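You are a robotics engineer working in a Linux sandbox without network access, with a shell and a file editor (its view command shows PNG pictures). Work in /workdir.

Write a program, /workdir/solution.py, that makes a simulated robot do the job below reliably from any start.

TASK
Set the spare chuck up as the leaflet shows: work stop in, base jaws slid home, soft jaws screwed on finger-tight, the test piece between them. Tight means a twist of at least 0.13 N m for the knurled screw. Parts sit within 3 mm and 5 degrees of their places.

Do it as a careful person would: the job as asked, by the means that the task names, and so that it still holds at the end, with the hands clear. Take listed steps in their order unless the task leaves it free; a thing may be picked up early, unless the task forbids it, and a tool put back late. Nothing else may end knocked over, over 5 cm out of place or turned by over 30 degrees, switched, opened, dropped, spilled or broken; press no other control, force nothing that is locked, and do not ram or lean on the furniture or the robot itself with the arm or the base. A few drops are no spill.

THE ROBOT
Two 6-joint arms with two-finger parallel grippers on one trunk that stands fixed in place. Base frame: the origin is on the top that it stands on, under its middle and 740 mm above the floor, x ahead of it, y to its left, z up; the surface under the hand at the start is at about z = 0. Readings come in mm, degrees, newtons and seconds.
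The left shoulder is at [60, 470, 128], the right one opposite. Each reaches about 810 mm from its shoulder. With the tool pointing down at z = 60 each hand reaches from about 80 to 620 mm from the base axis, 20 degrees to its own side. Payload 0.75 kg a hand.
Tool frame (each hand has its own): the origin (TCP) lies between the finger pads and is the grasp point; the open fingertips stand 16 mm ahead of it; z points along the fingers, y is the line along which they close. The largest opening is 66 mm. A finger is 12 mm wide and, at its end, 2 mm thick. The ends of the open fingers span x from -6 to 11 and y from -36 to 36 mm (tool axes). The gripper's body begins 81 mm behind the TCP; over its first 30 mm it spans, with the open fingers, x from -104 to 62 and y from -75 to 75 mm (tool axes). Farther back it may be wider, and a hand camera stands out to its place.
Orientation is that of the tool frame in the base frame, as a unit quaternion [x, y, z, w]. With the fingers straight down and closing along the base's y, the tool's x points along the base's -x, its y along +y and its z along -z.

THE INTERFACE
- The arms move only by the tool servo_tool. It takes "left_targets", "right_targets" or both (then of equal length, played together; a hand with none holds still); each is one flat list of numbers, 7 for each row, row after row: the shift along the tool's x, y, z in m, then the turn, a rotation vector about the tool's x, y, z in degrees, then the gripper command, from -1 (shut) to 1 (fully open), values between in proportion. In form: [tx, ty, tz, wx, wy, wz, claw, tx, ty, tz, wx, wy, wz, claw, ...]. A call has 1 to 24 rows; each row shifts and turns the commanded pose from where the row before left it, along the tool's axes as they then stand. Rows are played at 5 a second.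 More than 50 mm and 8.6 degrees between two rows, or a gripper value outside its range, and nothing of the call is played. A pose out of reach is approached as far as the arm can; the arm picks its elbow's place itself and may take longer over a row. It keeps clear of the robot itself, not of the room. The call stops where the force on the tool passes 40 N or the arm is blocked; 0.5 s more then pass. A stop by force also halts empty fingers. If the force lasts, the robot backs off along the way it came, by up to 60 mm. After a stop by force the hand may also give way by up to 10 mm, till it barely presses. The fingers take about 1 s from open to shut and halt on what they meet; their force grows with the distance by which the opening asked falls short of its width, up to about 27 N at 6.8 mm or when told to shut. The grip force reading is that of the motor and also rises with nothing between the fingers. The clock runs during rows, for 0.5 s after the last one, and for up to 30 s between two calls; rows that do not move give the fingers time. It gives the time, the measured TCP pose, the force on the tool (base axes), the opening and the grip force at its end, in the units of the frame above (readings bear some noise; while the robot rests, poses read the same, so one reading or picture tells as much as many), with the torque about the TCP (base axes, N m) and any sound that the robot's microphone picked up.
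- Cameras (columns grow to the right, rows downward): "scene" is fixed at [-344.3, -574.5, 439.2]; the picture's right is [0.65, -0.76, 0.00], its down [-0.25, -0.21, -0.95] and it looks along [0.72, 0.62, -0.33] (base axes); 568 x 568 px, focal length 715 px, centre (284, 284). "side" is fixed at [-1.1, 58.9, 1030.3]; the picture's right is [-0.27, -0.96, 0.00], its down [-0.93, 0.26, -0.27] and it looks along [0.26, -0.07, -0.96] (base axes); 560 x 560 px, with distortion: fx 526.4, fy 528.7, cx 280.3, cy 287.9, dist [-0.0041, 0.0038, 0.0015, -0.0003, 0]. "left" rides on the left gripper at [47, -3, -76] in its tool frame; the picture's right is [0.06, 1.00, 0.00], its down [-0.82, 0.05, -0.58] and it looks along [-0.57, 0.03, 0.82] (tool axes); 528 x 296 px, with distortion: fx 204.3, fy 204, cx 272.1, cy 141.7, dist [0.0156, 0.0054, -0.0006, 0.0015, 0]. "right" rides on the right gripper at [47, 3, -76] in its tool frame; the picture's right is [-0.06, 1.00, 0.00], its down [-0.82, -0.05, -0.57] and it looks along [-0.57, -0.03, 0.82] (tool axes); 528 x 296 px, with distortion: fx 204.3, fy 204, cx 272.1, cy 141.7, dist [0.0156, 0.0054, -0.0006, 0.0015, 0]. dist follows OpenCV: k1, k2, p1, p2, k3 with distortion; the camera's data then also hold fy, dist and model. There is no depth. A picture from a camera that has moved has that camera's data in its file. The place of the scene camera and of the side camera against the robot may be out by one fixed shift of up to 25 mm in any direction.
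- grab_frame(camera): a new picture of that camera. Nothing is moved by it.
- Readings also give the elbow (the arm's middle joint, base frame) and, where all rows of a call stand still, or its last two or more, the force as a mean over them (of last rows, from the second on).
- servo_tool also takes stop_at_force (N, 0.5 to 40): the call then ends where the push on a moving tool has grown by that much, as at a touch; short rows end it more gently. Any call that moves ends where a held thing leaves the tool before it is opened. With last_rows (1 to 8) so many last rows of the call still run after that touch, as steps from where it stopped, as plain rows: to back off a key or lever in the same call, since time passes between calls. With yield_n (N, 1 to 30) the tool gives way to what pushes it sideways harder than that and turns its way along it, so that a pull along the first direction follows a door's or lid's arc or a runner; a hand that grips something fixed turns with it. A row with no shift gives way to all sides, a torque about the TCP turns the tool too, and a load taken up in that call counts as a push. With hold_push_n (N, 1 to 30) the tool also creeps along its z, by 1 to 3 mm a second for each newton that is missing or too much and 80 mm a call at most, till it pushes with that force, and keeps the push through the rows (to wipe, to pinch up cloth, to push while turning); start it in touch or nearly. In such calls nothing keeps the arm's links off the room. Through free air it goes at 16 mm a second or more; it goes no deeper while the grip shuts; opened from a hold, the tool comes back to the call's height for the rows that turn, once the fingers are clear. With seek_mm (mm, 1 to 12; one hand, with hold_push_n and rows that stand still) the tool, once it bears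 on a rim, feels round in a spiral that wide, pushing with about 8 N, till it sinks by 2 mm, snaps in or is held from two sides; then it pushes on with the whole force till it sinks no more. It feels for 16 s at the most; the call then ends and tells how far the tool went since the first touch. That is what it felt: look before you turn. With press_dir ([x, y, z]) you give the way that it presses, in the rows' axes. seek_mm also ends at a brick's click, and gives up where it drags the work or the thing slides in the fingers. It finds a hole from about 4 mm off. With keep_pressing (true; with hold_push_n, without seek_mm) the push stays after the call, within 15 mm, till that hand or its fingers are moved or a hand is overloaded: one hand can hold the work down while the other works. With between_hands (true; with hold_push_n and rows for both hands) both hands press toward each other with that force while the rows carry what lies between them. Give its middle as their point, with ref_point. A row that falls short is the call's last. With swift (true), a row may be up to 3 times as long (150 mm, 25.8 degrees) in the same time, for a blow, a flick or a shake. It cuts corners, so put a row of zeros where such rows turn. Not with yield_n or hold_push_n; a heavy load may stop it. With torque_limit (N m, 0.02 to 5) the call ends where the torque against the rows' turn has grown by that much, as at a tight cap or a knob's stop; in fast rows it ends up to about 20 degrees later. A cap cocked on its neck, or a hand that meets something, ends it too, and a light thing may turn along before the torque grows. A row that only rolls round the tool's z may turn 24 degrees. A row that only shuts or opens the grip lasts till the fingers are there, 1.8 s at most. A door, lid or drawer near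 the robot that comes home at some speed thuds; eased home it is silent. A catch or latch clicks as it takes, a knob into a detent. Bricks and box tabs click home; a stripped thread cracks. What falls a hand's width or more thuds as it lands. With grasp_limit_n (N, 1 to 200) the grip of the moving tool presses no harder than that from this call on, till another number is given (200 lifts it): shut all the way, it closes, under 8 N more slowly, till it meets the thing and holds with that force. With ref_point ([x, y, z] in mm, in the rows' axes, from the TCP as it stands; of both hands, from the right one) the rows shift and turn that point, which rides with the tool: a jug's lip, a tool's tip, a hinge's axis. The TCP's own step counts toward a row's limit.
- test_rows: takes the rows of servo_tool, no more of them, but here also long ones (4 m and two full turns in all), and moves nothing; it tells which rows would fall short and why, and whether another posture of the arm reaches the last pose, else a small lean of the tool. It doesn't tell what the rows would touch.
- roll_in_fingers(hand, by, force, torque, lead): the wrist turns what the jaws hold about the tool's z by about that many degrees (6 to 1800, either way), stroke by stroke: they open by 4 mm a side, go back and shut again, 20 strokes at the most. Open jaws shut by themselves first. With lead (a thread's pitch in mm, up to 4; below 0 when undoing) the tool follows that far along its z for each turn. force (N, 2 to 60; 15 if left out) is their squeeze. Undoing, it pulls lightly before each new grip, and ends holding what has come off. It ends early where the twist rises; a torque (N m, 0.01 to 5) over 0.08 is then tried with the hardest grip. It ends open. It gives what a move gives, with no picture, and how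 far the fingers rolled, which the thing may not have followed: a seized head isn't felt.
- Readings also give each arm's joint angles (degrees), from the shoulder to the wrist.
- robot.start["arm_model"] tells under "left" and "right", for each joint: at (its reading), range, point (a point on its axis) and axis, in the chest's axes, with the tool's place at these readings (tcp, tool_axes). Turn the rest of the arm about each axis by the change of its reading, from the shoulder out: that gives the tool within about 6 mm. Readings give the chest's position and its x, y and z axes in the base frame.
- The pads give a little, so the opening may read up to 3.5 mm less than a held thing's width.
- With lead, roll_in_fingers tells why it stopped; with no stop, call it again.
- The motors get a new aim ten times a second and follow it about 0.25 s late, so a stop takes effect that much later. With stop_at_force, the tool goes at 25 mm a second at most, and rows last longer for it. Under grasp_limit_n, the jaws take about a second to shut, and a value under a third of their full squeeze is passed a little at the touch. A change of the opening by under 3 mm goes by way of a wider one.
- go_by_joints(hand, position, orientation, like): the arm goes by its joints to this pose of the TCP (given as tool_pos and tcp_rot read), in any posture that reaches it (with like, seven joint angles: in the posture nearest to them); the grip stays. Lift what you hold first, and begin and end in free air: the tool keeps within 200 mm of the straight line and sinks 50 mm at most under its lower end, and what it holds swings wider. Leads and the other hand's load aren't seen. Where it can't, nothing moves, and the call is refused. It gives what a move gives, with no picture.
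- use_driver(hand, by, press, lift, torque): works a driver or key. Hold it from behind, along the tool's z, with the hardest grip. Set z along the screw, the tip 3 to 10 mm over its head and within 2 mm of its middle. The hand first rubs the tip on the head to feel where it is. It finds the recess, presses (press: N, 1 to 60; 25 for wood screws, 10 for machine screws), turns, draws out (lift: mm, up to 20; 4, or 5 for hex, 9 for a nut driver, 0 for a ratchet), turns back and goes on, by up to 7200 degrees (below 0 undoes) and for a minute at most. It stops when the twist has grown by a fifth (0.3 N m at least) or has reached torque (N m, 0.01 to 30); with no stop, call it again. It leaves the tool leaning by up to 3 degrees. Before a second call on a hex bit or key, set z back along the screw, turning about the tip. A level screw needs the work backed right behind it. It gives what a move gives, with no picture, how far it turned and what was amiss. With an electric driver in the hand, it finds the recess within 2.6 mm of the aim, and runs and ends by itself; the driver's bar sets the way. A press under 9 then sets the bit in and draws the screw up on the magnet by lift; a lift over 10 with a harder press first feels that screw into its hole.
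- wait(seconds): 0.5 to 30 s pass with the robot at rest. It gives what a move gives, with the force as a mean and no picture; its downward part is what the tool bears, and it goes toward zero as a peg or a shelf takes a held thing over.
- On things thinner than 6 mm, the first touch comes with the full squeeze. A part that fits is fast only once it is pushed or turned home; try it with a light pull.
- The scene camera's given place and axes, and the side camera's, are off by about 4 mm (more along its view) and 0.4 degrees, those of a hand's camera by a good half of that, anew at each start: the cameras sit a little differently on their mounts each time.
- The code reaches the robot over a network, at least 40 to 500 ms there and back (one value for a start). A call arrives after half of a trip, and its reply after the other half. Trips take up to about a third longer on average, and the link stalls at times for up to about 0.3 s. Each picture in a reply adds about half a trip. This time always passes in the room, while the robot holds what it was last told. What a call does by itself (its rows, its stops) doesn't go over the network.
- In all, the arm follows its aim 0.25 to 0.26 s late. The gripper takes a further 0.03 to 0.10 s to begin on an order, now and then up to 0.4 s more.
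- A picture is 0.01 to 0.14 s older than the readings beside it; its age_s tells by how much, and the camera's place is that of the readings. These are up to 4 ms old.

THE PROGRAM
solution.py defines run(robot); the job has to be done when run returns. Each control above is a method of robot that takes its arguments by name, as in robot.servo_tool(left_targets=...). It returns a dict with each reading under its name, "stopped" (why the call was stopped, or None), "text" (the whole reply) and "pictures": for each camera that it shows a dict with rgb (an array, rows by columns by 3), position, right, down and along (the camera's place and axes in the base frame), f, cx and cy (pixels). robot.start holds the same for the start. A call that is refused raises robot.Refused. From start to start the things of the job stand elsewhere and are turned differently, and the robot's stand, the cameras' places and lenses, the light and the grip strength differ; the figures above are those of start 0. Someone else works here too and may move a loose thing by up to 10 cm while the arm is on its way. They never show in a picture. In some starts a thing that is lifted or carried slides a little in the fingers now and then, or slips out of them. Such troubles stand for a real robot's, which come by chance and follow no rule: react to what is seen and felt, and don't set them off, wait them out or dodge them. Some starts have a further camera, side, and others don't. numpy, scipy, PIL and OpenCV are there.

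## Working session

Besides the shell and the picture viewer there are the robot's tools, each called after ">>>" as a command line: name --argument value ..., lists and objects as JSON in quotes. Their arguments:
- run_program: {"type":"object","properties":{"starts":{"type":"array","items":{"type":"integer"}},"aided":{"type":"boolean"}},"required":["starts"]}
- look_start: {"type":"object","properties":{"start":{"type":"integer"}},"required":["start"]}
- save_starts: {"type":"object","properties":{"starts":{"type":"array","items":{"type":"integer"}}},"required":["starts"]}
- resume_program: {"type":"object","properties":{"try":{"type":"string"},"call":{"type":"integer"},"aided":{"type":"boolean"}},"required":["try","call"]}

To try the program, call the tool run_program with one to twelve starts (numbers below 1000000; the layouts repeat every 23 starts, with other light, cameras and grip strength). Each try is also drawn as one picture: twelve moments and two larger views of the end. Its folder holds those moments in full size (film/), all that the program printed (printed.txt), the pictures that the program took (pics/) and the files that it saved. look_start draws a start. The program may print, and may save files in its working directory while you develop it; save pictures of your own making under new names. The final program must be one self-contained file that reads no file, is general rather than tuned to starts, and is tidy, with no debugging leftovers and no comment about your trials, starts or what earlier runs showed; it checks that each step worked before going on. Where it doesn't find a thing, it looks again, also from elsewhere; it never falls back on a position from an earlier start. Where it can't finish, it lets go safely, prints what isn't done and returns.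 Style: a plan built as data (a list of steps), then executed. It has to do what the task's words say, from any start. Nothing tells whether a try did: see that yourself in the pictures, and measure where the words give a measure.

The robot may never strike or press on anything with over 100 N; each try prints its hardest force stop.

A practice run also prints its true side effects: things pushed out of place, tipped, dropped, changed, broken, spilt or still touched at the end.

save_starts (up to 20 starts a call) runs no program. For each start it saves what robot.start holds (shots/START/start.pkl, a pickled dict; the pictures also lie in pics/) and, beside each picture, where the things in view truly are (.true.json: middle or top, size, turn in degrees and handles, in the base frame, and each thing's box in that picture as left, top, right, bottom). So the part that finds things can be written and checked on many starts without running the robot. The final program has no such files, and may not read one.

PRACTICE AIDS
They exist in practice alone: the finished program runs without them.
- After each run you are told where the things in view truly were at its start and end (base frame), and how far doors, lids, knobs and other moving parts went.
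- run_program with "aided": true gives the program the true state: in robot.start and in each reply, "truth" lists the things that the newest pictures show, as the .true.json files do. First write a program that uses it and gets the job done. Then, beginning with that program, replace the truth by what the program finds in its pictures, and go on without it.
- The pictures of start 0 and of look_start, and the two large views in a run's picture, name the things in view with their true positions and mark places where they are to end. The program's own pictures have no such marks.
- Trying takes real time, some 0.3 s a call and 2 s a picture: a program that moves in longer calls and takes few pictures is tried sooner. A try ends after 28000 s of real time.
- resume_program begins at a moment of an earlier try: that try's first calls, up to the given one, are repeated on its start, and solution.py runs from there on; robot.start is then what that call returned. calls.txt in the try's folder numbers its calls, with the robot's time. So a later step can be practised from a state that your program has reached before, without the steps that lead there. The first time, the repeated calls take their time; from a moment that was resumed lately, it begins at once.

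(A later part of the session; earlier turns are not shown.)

```bash
cd /workdir && wc -l src/*.py && grep -n "TABLE" src/*.py
```

```text
   99 src/a_geo.py
  109 src/b_shape.py
  190 src/c_models.py
  185 src/d_view.py
  301 src/e_arm.py
  181 src/f_bench.py
  215 src/g_find.py
  432 src/h_job.py
  111 src/i_plan.py
 1823 total
src/f_bench.py:7:ON_TABLE = spread(8, 8, 0.3, 0.1, 0.1, 8)
src/f_bench.py:18:    def __init__(self, kind, pose, doubt=ON_TABLE):
src/g_find.py:12:TABLE = 1
src/g_find.py:152:            kinds, floors = [*STANDING, SCREW, *TOPPLED], [(below, 280, 12)] * TABLE
src/g_find.py:158:                things = (Thing(kind, spot, LEANING if self.upset and bench.off_plate(spot) < 30 else ON_TABLE)
src/g_find.py:177:        in_sight, least = (0.9, 0.42) if thing.doubt is ON_TABLE else (0.65, 0.5)
src/g_find.py:179:        if thing.doubt is ON_TABLE:
src/h_job.py:126:        thing.kind, thing.origin, thing.doubt = kind, thing.origin @ plan.righting, ON_TABLE
```

```bash
cd /workdir && cat src/g_find.py
```

```text
# ---------------------------------------------------------------- finding things

# Each sweep gives the hand's x, the ys at which it looks, and whether it looks inward (1) or outward (-1).
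SWEEPS = [(270, (460, 380, 300, 220, 140, 60, -60, -140, -220, -300, -380), 1),
          (210, (500, 420, 340, 260, 180, 100, -100, -180, -260, -340, -420, -500), 1),
          (290, (400, 300, 200, 100, 10, -100, -200, -300, -400), -1)]
# The heights at which a part that has fallen may stay on a thing, or on what is fitted to it.
LEVELS = {CHUCK.name: (PLATE_TOP, SLOT_FLOOR, CHUCK_TOP, SLOT_FLOOR + BASE_TOP, SLOT_FLOOR + BASE_TOP + SOFT_LOW),
          HOLDER.name: (HOLDER_TOP,)}
TABLE = 1


class Scout:
    """Finds the chuck, tunes the arms on it, and finds the parts that lie about."""

    def __init__(self, bench):
        self.bench, self.chuck_views, self.losses = bench, [], []
        self.upset, self.lost = False, None

    def overviews(self):
        bench = self.bench
        for camera in ("scene", "side"):
            if camera in bench.robot.start["pictures"]:
                yield View(bench.robot.start["pictures"][camera])
        for arm in bench.arms:
            bench.make_way(arm)
            for roll in (0, 70, -70):
                bench.travel(arm, bench.outlook(arm, WORKSPACE, 300, roll))
                yield arm.picture()

    def find_chuck(self):
        bench = self.bench
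        for view in self.overviews():
            guesses = [inv(view.pose) @ shift(*WORKSPACE[:2] + (x, y)) for x in (-90, 0, 90) for y in (-80, 0, 80)]
            fit = best_of(view.fit(CHUCK.shape, pose, spread(30, 30, 30, 1, 1, 10), reaches=WIDE_REACHES)
                          for pose in view.search(CHUCK.shape, guesses, 50))
            if fit.share > 0.4:
                bench.chuck = Thing(CHUCK, set_down(view, view.pose @ fit.pose, CHUCK_TOP))
                bench.things = [bench.mast, bench.chuck]
                if all(self.calibrate(arm) for arm in bench.arms[::-1]):
                    over = bench.chuck.pose @ shift(z=CHUCK_TOP) @ DOWN
                    offsets = [(over - arm.drawn.tool(arm.built.solve(over)))[:2, 3] for arm in bench.arms]
                    bench.mast.pose = shift(*np.mean(offsets, 0))
                    self.find_leaflet()
                    return
        raise Setback("the chuck can't be found")

    def calibrate(self, arm):
        """Learn an arm's errors from views of the chuck; tells whether it was seen."""
        bench, chuck = self.bench, self.bench.chuck.pose
        bench.make_way(arm)
        for distance, roll in ((270, 0), (190, 70), (190, -70)):
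            bench.travel(arm, bench.outlook(arm, apply(chuck, (0, 0, CHUCK_TOP)), distance, roll))
            view = arm.picture()
            prior, doubt = inv(view.pose) @ chuck, arm.built.doubt_at(arm.joints, chuck)
            guesses = [prior @ shift(z=z) @ rot(z=turn) for z in (-10, 0, 10) for turn in range(-12, 13, 6)]
            fit = best_of(view.fit(CHUCK.shape, prior, doubt, start, (), WIDE_REACHES)
                          for start in view.search(CHUCK.shape, guesses, 70))
            if fit.share > 0.5:
                if not any(other.built.sightings for other in bench.arms):
                    chuck[:] = shift(*(view.pose @ fit.pose)[:2, 3]) @ rot(z=bearing(chuck[:, 0]))
                arm.built.learn(arm.joints, fit, chuck)
                view.pose = arm.built.frames(arm.joints)[-1]
                self.chuck_views.append(view)
            if not arm.built.sightings:
                return False
        return True

    def find_leaflet(self):
        """The leaflet stands behind the chuck, where the hands have to keep clear of it."""
        chuck, sights = self.bench.chuck.pose, []
        for view in self.chuck_views:
            prior, blockers = inv(view.pose) @ chuck @ shift(270), [(CHUCK.shape, inv(view.pose) @ chuck)]
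            guesses = [prior @ shift(x, y) @ rot(z=turn)
                       for x, y, turn in product((-20, 0, 20), range(-125, 126, 25), (-4, 0, 4))]
            for start in view.search(LEAFLET.shape, guesses, 14, blockers):
                fit = view.fit(LEAFLET.shape, prior, spread(30, 60, 1, 0.3, 0.3, 5), start, blockers, WIDE_REACHES)
                if fit.weakest > 0.5:
                    sights.append((fit.weakest * fit.hits, view.pose @ fit.pose))
        if sights:
            self.bench.things.append(Thing(LEAFLET, max(sights, key=lambda sight: sight[0])[1]))

    def lose(self, thing):
        """Forget where a part is; a screw may have been moved along with its holder."""
        kin = (SCREW, HOLDER) if thing.kind is SCREW else ()
        self.bench.things = [other for other in self.bench.things
                             if other is not thing and (other.fitted or other.kind not in kin)]
        self.upset, self.lost = True, thing
        self.losses.append(thing)

    def loose(self, kind):
        """A part of this kind that isn't in the chuck yet; one that has given trouble comes last."""
        def at_hand():
            return [thing for thing in self.bench.things if thing.kind.name == kind.name and not thing.fitted]

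        if self.lost or not at_hand():
            self.survey()
        if not at_hand():
            self.upset = True
            self.survey()
        if not at_hand():
            raise DeadEnd(f"no {kind.name} can be found")
        return min(at_hand(), key=lambda thing: (sum(norm(thing.middle - lost.middle) < 8 for lost in self.losses),
                                                 norm(thing.middle - self.bench.chuck.middle)))

    def lookouts(self):
        """Arms and poses to look from: first at the place where a part was lost, then all over the table."""
        bench, first = self.bench, max(SWEEPS[0][1])
        if self.lost:
            spot, first = self.lost.middle * (1, 1, 0), self.lost.middle[1]
            arm = min(bench.arms, key=lambda arm: norm(spot - SHOULDERS[arm.side]))
            for roll in (0, 70, -70):
                yield arm, bench.outlook(arm, spot, 250, roll)
        for x, ys, way in SWEEPS:
            for y in sorted(ys, key=lambda y: (y * first < 0, abs(y - way * np.sign(y) * 40 - first))):
                yield bench.arms[y < 0], shift(x, y, 210) @ rot(z=-90 * way * np.sign(y)) @ DOWN

    def survey(self):
        """Take pictures until no part is missing; a fallen part that wasn't there to take needs more evidence."""
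        bench, found = self.bench, []
        glimpses = [(-0.4, lost) for lost in self.losses if lost.kind.righted or lost.doubt is LEANING]
        for arm, tool in self.lookouts():
            if not missing(bench.things + found):
                break
            bench.make_way(arm)
            arm.part_fingers(WIDEST)
            bench.travel(arm, bench.passing(arm, tool))
            glimpses += self.glimpse(arm, bench.look(arm) if self.upset else arm.picture())
            found = self.sift(glimpses)
        bench.things += found
        self.lost = None

    def glimpse(self, arm, view):
        """What a picture shows of the missing things, each with the weight of the evidence."""
        if self.upset:
            view.mask_edges([(PLATE_EDGES, inv(view.pose) @ self.bench.chuck.pose)]
                            + [(thing.kind.shape, inv(view.pose) @ thing.pose) for thing in self.bench.things])
        glimpses = sorted((self.weigh(arm, view, thing) for thing in self.guesses(view)), key=lambda one: -one[0])
        if self.upset:
            glimpses[:10] = [self.weigh(arm, view, thing, 8) for _, thing in glimpses[:10]]
        glimpses += [self.weigh(arm, view, Thing(SCREW, thing.pose @ shift(k * HOLDER_PITCH, 0, HOLDER_TOP - SHANK)))
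                     for weight, thing in glimpses if thing.kind is HOLDER and weight > 0 for k in (-1, 0, 1)]
        return [(weight, thing) for weight, thing in glimpses if weight > 0]

    def guesses(self, view):
        """Missing things that a picture hints at; one that has fallen may lie on something else."""
        bench, below = self.bench, view.pose[:3, 3] * (1, 1, 0)
        kinds, floors = STANDING, [(below, 340, 6)]
        if self.upset:
            kinds, floors = [*STANDING, SCREW, *TOPPLED], [(below, 280, 12)] * TABLE
            floors += [(apply(thing.pose, (0, 0, z)), 135, 8) for thing in bench.things if thing.distance(below) < 130
                       for z in LEVELS.get(thing.kind.name, ())]
        for kind, (*floor, most) in product(kinds, floors):
            if kind.name in missing(bench.things):
                spots = view.spots(kind.shape, [0] if kind.round else range(0, 360, 6), *floor)
                things = (Thing(kind, spot, LEANING if self.upset and bench.off_plate(spot) < 30 else ON_TABLE)
                          for spot in spots)
                yield from islice((thing for thing in things if self.plausible(thing, view)), most)

    def plausible(self, thing, view):
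        """Whether a thing could rest at its place and be seen there."""
        bench, top = self.bench, apply(thing.pose, (0, 0, thing.kind.size[2]))
        if from_feet(top) < 110 or any(other.hides(top, view) for other in bench.things):
            return False
        if thing.pose[2, 3] > SLOT_FLOOR - 5:
            return bench.chuck.distance(top) < 22
        floor = max((other.top for other in bench.things if other.distance(top) < (1 if other.broad else 5)),
                    default=PLATE_TOP * (bench.off_plate(thing.pose) < 0))
        return abs(thing.pose[2, 3] - floor) < 2

    def weigh(self, arm, view, thing, reach=0):
        """Fit a guess to a picture; gives the weight of the evidence for it, and the guess."""
        fit = self.bench.match(arm, view, thing, thing.doubt, reach)
        whole = len(thing.kind.shape.seen_from(inv(fit.pose)[:3, 3])[0])
        in_sight, least = (0.9, 0.42) if thing.doubt is ON_TABLE else (0.65, 0.5)
        floor, thing.pose = thing.pose[2, 3], view.pose @ fit.pose
        if thing.doubt is ON_TABLE:
            thing.pose = set_down(view, thing.pose, thing.kind.size[2], floor)
        return min(fit.share, fit.hits / (in_sight * whole + 1), fit.weakest + 0.17) - least, thing

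    def sift(self, glimpses):
        """The best attested things that there is room and stock for."""
        def evidence(thing):
            return sum(weight for weight, other in glimpses
                       if other.kind is thing.kind and norm(other.middle - thing.middle) < 8)

        found = []
        for weight, thing in sorted(glimpses, key=lambda glimpse: -glimpse[0] - evidence(glimpse[1])):
            known, attested = self.bench.things + found, weight > 0 and evidence(thing) > 0.2
            if attested and thing.kind.name in missing(known) and not overlap(thing, known):
                found.append(thing)
        return found


def from_feet(point):
    return min(norm((point - shoulder)[:2]) for shoulder in SHOULDERS.values())


def missing(things):
    return [name for name, count in STOCK.items() if sum(thing.kind.name == name for thing in things) < count]


def overlap(thing, others):
    """Whether a thing's middle would be inside one of the others, where it doesn't belong."""
    return any(other.distance(thing.middle) < 5 for other in others
               if other.kind.name == thing.kind.name or max(thing.pose[2, 3], other.pose[2, 3]) < 4)


def set_down(view, pose, height, floor=0.0):
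    """The upright pose on a floor that shows its point at this height on the same ray as the pose does."""
    eye = view.pose[:3, 3]
    ray = apply(pose, (0, 0, height)) - eye
    return shift(*(eye + ray * (floor + height - eye[2]) / ray[2])[:2], floor) @ rot(z=bearing(pose[:, 0]))
```

```bash
cd /workdir && cat src/f_bench.py src/c_models.py
```

```text
# ---------------------------------------------------------------- what is where

DOWN = rot(y=180)
WORKSPACE = np.array([260.0, 30, CHUCK_TOP])
ON_TABLE = spread(8, 8, 0.3, 0.1, 0.1, 8)
LEANING = spread(8, 8, 6, 12, 12, 8)
IN_PLACE = spread(2, 2, 0.5, 0.3, 0.3, 2)
IN_SLOT = spread(20, 2, 0.5, 0.3, 1, 2)
IN_FINGERS = spread(1.5, 0.4, 1.5, 0.6, 2.5, 0.6)
SLID_IN_FINGERS = spread(8, 0.5, 8, 0.8, 20, 0.8)
PADS = shift(3, 0, 10)
WIDE_REACHES = (8, 6, 5, 3.5, 2.5, 1.5, 1.5)


class Thing:
    def __init__(self, kind, pose, doubt=ON_TABLE):
        self.kind, self.pose, self.doubt = kind, pose, doubt
        self.origin, self.fitted = pose, False

    @property
    def middle(self):
        return apply(self.pose, (0, 0, self.kind.size[2] / 2))

    @property
    def top(self):
        return apply(self.pose, corners(self.kind))[:, 2].max()

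    @property
    def tall(self):
        return self.kind.size[2] > CHUCK_TOP

    @property
    def broad(self):
        """Whether a part that falls can stay on it."""
        return self.kind in (CHUCK, HOLDER)

    def clearance(self, points):
        """How near points come to the thing; the leaflet, which tips easily, counts as nearer than it is."""
        room = self.kind.shape.clearance(apply(inv(self.pose), points))
        return max(room - 8, room / 5) if self.kind is LEAFLET else room

    def hides(self, point, view):
        back = inv(self.pose)
        return self.kind.shape.hides(apply(back, [point]), apply(back, view.pose[:3, 3]), 0)[0]

    def distance(self, points):
        """How far points are from the thing, seen from above."""
        flat, half = apply(inv(self.pose), points)[..., :2], np.array(self.kind.size[:2]) / 2
        return norm(flat) - half[0] if self.kind.round else norm(np.maximum(np.abs(flat) - half, 0))


class Bench:
    """The arms and the things before them: keeps track of the things and takes the hands safely among them."""

    def __init__(self, robot):
        self.robot = robot
        self.arms = [Arm(robot, side) for side in SHOULDERS]
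        self.mast, self.chuck = Thing(MAST, np.eye(4)), Thing(CHUCK, shift(*WORKSPACE[:2]))
        self.things = [self.mast]

    def blockers(self, view, thing):
        return [(other.kind.shape, inv(view.pose) @ other.pose) for other in self.things
                if other is not thing and other.distance(thing.middle) < 130]

    def look(self, arm):
        """Take a picture, and tell from it where the hand is by the chuck and how the load lies in the hand."""
        view = arm.picture()
        if arm.held:
            self.see_load(arm, view)
        if norm(self.chuck.middle - view.pose[:3, 3]) < 260:
            fit = view.fit(CHUCK.shape, inv(view.pose) @ self.chuck.pose,
                           arm.built.doubt_at(arm.joints, self.chuck.pose), blockers=self.blockers(view, self.chuck))
            if fit.share > 0.45 and fit.hits > 25:
                arm.built.learn(arm.joints, fit, self.chuck.pose)
                view.pose = arm.built.frames(arm.joints)[-1]
        return view

    def see_load(self, arm, view):
        back, shape = inv(view.pose) @ arm.tool, arm.held.kind.shape
        prior, carry = back @ arm.grasp, carried(PADS, arm.grasp)
        stayed = view.fit(shape, prior, carry @ IN_FINGERS @ carry.T, reaches=(7, 5, 3.5, 2.5, 1.5, 1.5))
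        guesses = [back @ PADS @ shift(z=slip) @ rot(y=swing) @ inv(PADS) @ arm.grasp
                   for slip in (-4, 0, 4, 8) for swing in range(-48, 49, 4)]
        slid = best_of(view.fit(shape, prior, carry @ SLID_IN_FINGERS @ carry.T, start, (), WIDE_REACHES)
                       for start in view.search(shape, guesses, 22, keep=6))
        fit = slid if slid.share > stayed.share + 0.04 else stayed
        arm.load_seen = fit.share > 0.42
        if arm.load_seen:
            arm.grasp = inv(back) @ fit.pose
        arm.held.pose = arm.load

    def match(self, arm, view, thing, doubt, reach):
        """The best fit of a thing within reach pixels of where it is thought to be."""
        shape, blockers, fits = thing.kind.shape, self.blockers(view, thing), []
        for turn in thing.kind.twins:
            pose = thing.pose @ rot(z=turn)
            prior, leeway = inv(view.pose) @ pose, doubt + arm.built.doubt_at(arm.joints, pose)
            twists = [0] if thing.kind.round else np.sqrt(doubt[5, 5]) * np.linspace(-2, 2, 9)
            slides = range(-45, 46, 15) if doubt is IN_SLOT else [0]
            guesses = [prior @ shift(slide) @ rot(z=twist) for slide in slides for twist in twists]
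            if doubt is LEANING:
                guesses += [prior @ rot(*lean) for lean in grid(range(-28, 29, 14), range(-28, 29, 14), 0)]
            starts = [prior] + (view.search(shape, guesses, reach, blockers) if reach else [])
            fits += [view.fit(shape, prior, leeway, start, blockers) for start in starts]
        return best_of(fits)

    def measure(self, arm, thing, doubt):
        """Bring a thing's pose up to date from a new picture or two; tells whether it was there."""
        for back in (0, 15):
            if back:
                arm.move(shift(z=back) @ arm.tool)
            view = self.look(arm)
            fit = self.match(arm, view, thing, doubt, 20)
            if fit.share > 0.45 and fit.weakest > 0.35:
                thing.pose = view.pose @ fit.pose
                return True
        return False

    def off_plate(self, pose):
        """How far outside the chuck's plate a pose is."""
        return np.abs((inv(self.chuck.pose) @ pose)[:2, 3]).max() - PLATE_HALF

    def clearance(self, points, but=None):
        """How near the points come to any of the things but one, as far as that is under 50 mm."""
        return min((thing.clearance(points) for thing in self.things
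                    if thing is not but and thing.distance(points).min() < 80), default=50)

    def outlook(self, arm, target, distance, roll=0):
        """A pose from which the hand's camera looks at a point, as steeply as the arm allows."""
        toward = shift(*target) @ rot(z=bearing(target - arm.built.foot[:3, 3]))
        tools = [toward @ rot(y=-slant) @ DOWN @ shift(z=-distance) @ rot(z=90 + roll) @ inv(arm.built.mount)
                 for slant in (15, 25, 5, 35, 45, 55, -10, -25, -40)]
        return max(tools, key=lambda tool: min(0, arm.built.slack(tool) - 5, arm.leeway(tool), arm.foot_room(tool) - 10,
                                               norm(arm.built.wrist(tool)[:2]) - 125))

    def skimming(self, arm, tool):
        """The pose, at the height at which arm and load safely pass over what stands near them."""
        points = arm.bulk(tool)
        ground = np.full(len(points), 0 if arm.held else CHUCK_TOP)
        for thing in self.things:
            if thing is not arm.held and not thing.tall:
                ground = np.maximum(ground, thing.top - 2 * np.maximum(thing.distance(points) - 22, 0))
        return shift(z=(ground + 22 - points[:, 2]).max()) @ tool

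    def raised(self, arm, tool):
        return max(tool, self.skimming(arm, tool), key=lambda pose: pose[2, 3])

    def passing(self, arm, tool):
        """A pose on the way, drawn aside from the arm's foot and tall things; a load goes no higher than it has to."""
        tool = self.skimming(arm, tool) if arm.held else self.raised(arm, tool)
        for _ in range(5):
            tool = shift(*max(0, 8 - arm.foot_room(tool)) * unit((tool - arm.built.foot)[:2, 3])) @ tool
            for thing in self.things:
                if thing.tall and (lack := 18 - thing.clearance(arm.bulk(tool))) > 0:
                    tool = shift(min(lack, 25) * np.sign((self.chuck.pose - thing.pose)[0, 3])) @ tool
        return self.raised(arm, tool)

    def travel(self, arm, goal):
        """Go up, across and down to a pose."""
        if arm.aim is None:
            arm.take_aim()
        under, over = self.raised(arm, arm.tool), self.raised(arm, goal)
        start, end = arm.built.solve(under), arm.built.solve(over)
        count = int(max(norm((over - under)[:3, 3]) / 25, np.abs(end - start).max() / 8))
        across = [joints + wrapped(arm.built.solve(self.passing(arm, arm.built.tool(joints))) - joints)
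                  for joints in np.linspace(start, end, count + 2)[1:-1]]
        down = [arm.built.solve(shift(z=z) @ goal) for z in np.arange(0, (over - goal)[2, 3], 15)[::-1]]
        arm.run([start, *across, end, *down])

    def park(self, arm):
        x, y, _ = SHOULDERS[arm.side]
        rest = shift(x + 220, 0.85 * y, 230) @ DOWN
        if norm(gap(arm.tool, rest)[:3]) > 30:
            self.travel(arm, rest)

    def make_way(self, arm):
        for other in self.arms:
            if other is not arm:
                self.park(other)
# ---------------------------------------------------------------- the things of the job
# Each has its origin in the middle of its foot. The -x end of a jaw faces the chuck's axis.

CHUCK_RADIUS, CHUCK_TOP, SLOT_FLOOR = 80.0, 70.0, 48.3
PLATE_HALF, PLATE_TOP = 100.0, 12.0
SLOTS = (180, 60, -60)
BASE_TOP, BASE_HOME, THREAD_X, PINS = 33.8, 60.0, 3.0, 7.2
SOFT_LOW, SOFT_TOP, SOFT_HOLE_X = 13.9, 29.85, 5.3
SHANK, SCREW_TOP, LEAD = 19.0, 41.0, 1.5
SPIGOT, STOP_TOP, RING_TOP = 18.0, 33.7, 48.0
HOLDER_TOP, HOLDER_PITCH = 24.0, 50.0
FINGER_EDGE = np.array([(19.13, 23.91, -35), (8.71, 0.77, 17.57), (-0.99, 0.12, 15.93), (-19.01, 5.01, -35)])
FINGER_HUMP = np.array([(30.6, 5, -50.6), (30.6, 15, -50.6)])


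def chuck_shape():
    rim, hub, wall, rib, top = CHUCK_RADIUS, 29.9, 10.5, 7.5, CHUCK_TOP
    rim_gap, hub_gap = np.degrees(np.arcsin([wall / rim, wall / hub]))
    third = Shape(2.5)
    third.arc(0, 0, top, rim, rim_gap + 1, 119 - rim_gap)
    third.arc(0, 0, top, hub, 3 - hub_gap, hub_gap - 3)
    third.arc(0, 0, SLOT_FLOOR, rim, 1 - rim_gap, rim_gap - 1)
    third.prism([(-90, -wall), (210, -wall)] + [(a, rim - 0.25) for a in range(12, 109, 8)], SLOT_FLOOR - 1, top)
    profile = [(hub, wall, top), (rim, wall, top), (rim, wall, 61.5), (rim, rib, 61.5), (rim, rib, 58.4),
               (rim, wall, 58.4), (rim, wall, SLOT_FLOOR)]
    for side in (-1, 1):
        for line in (profile, [(hub, rib, 61.5), (rim, rib, 61.5)]):
            third.lines([(np.sqrt(r * r - y * y), side * y, z) for r, y, z in line])
        third.arc(46.24, side * 41.66, top, 6.54, sign=-1)
    shape = Shape(2.5)
    for slot in SLOTS:
        shape.add(third, rot(z=slot))
    shape.arc(0, 0, top, 20.43)
    shape.cylinder(0, hub, SLOT_FLOOR - 1, top, outlined=False)
    shape.cylinder(0, rim, PLATE_TOP, SLOT_FLOOR, outlined=False)
    shape.prism([(side, PLATE_HALF) for side in range(0, 360, 90)], 0, PLATE_TOP)
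    return shape


def base_shape():
    shape = Shape()
    half = [(9.93, 0.2), (9.93, 8.5), (6.5, 8.5), (6.5, 14.6), (9.93, 14.6), (9.93, BASE_TOP)]
    shape.extrusion([(-30.8, y, z) for y, z in half] + [(-30.8, -y, z) for y, z in half[::-1]], (61.6, 0, 0))
    for y, z0, z1 in ((9.93, 0.2, 8.5), (6.5, 1, 20), (9.93, 14.6, BASE_TOP)):
        shape.block(-30.8, 30.8, -y, y, z0, z1)
    shape.step = 1.0
    shape.arc(THREAD_X, 0, BASE_TOP, 4.85)
    shape.lines([(-4.55, -4.25, BASE_TOP), (-4.55, 4.25, BASE_TOP), (-17.4, 0, BASE_TOP)], True, 1)
    for x in (-22, 22):
        shape.cylinder(x, 2.9, BASE_TOP, 39.3)
        shape.arc(x, 0, 39.6, 2.9)
    return shape


def soft_shape():
    shape = Shape()
    side = [(-31.45, 0.2), (31.45, 0.2), (31.45, SOFT_LOW), (-12, SOFT_LOW), (-12, SOFT_TOP), (-31.45, SOFT_TOP)]
    shape.extrusion([(x, -12.05, z) for x, z in side], (0, 24.1, 0))
    shape.block(-31.45, 31.45, -12.05, 12.05, 0.2, SOFT_LOW)
    shape.block(-31.45, -12, -12.05, 12.05, 0.2, SOFT_TOP)
    shape.step = 1.0
    shape.arc(SOFT_HOLE_X, 0, SOFT_LOW, 5.38, sign=-1)
    shape.arc(24.37, 0, SOFT_LOW, 3.1, sign=-1)
    return shape


def stop_shape():
    shape = Shape()
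    for z, radius in ((STOP_TOP, 23.7), (SPIGOT + 0.2, 23.7), (0.7, 19.3)):
        shape.arc(0, 0, z, radius)
    shape.cylinder(0, 23.8, SPIGOT + 0.2, STOP_TOP - 0.3)
    shape.cylinder(0, 19.4, 1.2, SPIGOT + 1)
    return shape


def ring_shape():
    shape = Shape(bevel=0.4)
    shape.arc(0, 0, 47.3, 26.55)
    shape.arc(0, 0, 47.3, 20.1, sign=-1)
    shape.arc(0, 0, 1.0, 26.5)
    shape.arc(0, 0, 1.0, 19.9)
    shape.flank(0, 26.5, 1.0, 46.9)
    for a in range(0, 360, 30):
        shape.prism([(a - 7.5, 26.3), (a + 7.5, 26.3), (a + 105, 0.4), (a + 180, -20.2), (a - 105, 0.4)], 1.0, 46.9)
    return shape


def screw_shape():
    shape = Shape(1.0)
    shape.arc(0, 0, SCREW_TOP, 8.75)
    shape.arc(0, 0, SCREW_TOP, 3.8)
    shape.arc(0, 0, SHANK + 0.2, 8.9)
    shape.cylinder(0, 8.9, SHANK + 0.2, SCREW_TOP - 0.3)
    shape.cylinder(0, 4.7, 1.0, SHANK + 1)
    shape.arc(0, 0, 0.7, 4.7)
    return shape


def box_shape(x, y, top):
    shape = Shape(2.5)
    shape.extrusion([(-x, -y, 0.3), (x, -y, 0.3), (x, y, 0.3), (-x, y, 0.3)], (0, 0, top - 0.5))
    shape.block(-x, x, -y, y, 0.3, top - 0.2)
    return shape


def leaflet_shape():
    shape = Shape(5.0, bevel=1.0)
    face = shift(-96, 0, 1) @ rot(y=28)
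    board = Shape(5.0)
    board.lines([(0, -210, 0), (0, -210, 297), (0, 210, 297), (0, 210, 0)], True)
    board.block(0, 3, -210, 210, 0, 297)
    shape.add(board, face)
    shape.block(-94, 96, -210, 210, 0, 2)
    return shape


def finger_points(points, side, opening):
    return (points + (0, opening / 2, 0)) * (1, side, 1)


def fingers_shape(opening):
    shape = Shape()
    for side in (-1, 1):
        shape.lines(finger_points(FINGER_EDGE, side, opening), sign=-side)
    return shape


def column_shape(*tiers):
    shape = Shape()
    for radius, top in tiers:
        shape.cylinder(0, radius, 0, top, outlined=False)
    return shape


@cache
def hand_points(opening):
    """Points all over the fingers and the hand's body, in the tool's frame."""
    points = [grid(np.linspace(-30, 30, 4), np.linspace(-70, 70, 9), -66),
              grid(np.linspace(-34, 34, 5), np.linspace(-78, 78, 11), (-79, -95, -111)),
              grid((45, 62), (-14, 14), (-68, -90)),
              grid(np.linspace(-104, -44, 5), (-27, -9, 9, 27), (-81, -130)),
              grid((-35, 0, 35), (-35, 0, 35), (-130, -165, -200))]
    for up in (0, 5, 10, 16, 24, 34, 46, 60):
        level = grid(np.linspace(-1 - 0.35 * up, 8.7 + 0.2 * up, 3), np.linspace(0, 2 + 0.44 * up, 3), 16.8 - up)
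        points += [finger_points(level, side, opening) for side in (-1, 1)]
    return np.vstack(points)


def corners(kind):
    return grid((-0.5, 0.5), (-0.5, 0.5), (0, 1)) * kind.size


def toppled(kind, turn, hold=None, twins=(0,)):
    """The kind of thing that another becomes when it falls over by this turn."""
    points = apply(turn, kind.shape.points)
    low, high = points.min(0), points.max(0)
    pose = shift(-(low + high)[0] / 2, 0, -low[2]) @ turn
    size = ((high - low)[0], -2 * low[1], (high - low)[2])
    return Kind(kind.name, Toppled(kind.shape, pose), size, False, hold, twins, kind)


# size: length, width and height; hold: the x at which the fingers take it, and from which z down to which;
# twins: the turns at which it looks much alike; righted: what a toppled thing is when it has been turned back.
Kind = namedtuple("Kind", "name shape size round hold twins righted", defaults=[None, (0,), None])
CHUCK = Kind("chuck", chuck_shape(), (160, 160, CHUCK_TOP), True)
PLATE_EDGES = box_shape(PLATE_HALF + 1.1, PLATE_HALF + 1.1, PLATE_TOP + 1.3)
LEAFLET = Kind("leaflet", leaflet_shape(), (192, 420, 265), False)
MAST = Kind("mast", column_shape((50, 38), (36, 55), (32, 90), (20, 400)), (100, 100, 400), True)
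HOLDER = Kind("screw holder", box_shape(75, 20, HOLDER_TOP), (150, 40, HOLDER_TOP), False)
STOP = Kind("work stop", stop_shape(), (48, 48, STOP_TOP), True, (0, STOP_TOP, 21.5))
BASE = Kind("base jaw", base_shape(), (62, 20, BASE_TOP + PINS), False, (0, BASE_TOP, 24), (0, 180))
SOFT = Kind("soft jaw", soft_shape(), (63, 24, SOFT_TOP), False, (-9, SOFT_LOW + 4, 3))
SCREW = Kind("knurled screw", screw_shape(), (18, 18, SCREW_TOP), True, (0, SCREW_TOP, 22.5))
RING = Kind("test piece", ring_shape(), (53, 53, RING_TOP), True, (0, RING_TOP, 30))
STANDING = [STOP, BASE, SOFT, HOLDER, RING]
STOP_LYING = toppled(STOP, rot(y=76), (6, 32, 18), (0, 90, 180, 270))
BASE_ON_END = toppled(BASE, rot(y=90), (-3, 38, 24))
SOFT_ON_END = toppled(SOFT, rot(y=-90), (4.5, 34, 24))
SCREW_LYING = toppled(SCREW, rot(y=90), (12, 18, 2.5))
TOPPLED = [STOP_LYING, BASE_ON_END, SOFT_ON_END, SCREW_LYING,
           toppled(STOP, rot(y=90), (8, 32, 18), (0, 90, 180, 270)),
           toppled(RING, rot(y=90), (4, 34, 18), (0, 90, 180, 270)),
           # on a side
           toppled(BASE_ON_END, rot(y=90) @ rot(z=90) @ shift(2.9), (3, 20, 3)),
           *[toppled(SOFT_ON_END, rot(y=90) @ rot(z=side), (-17, 22, 5)) for side in (90, -90)],
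           # upside down; a kind without a hold is one that drops the rest of the way when it is let go
           toppled(toppled(STOP_LYING, rot(y=12)), rot(y=92), (0, 15, 2.5))._replace(round=True),
           toppled(toppled(SOFT_ON_END, rot(y=-22)), rot(y=-88), (14, 28, 14)),
           toppled(SCREW_LYING, rot(y=90), (0, 20, 6))._replace(round=True)]
STOCK = {STOP.name: 1, BASE.name: 3, SOFT.name: 3, HOLDER.name: 1, SCREW.name: 3, RING.name: 1}
```

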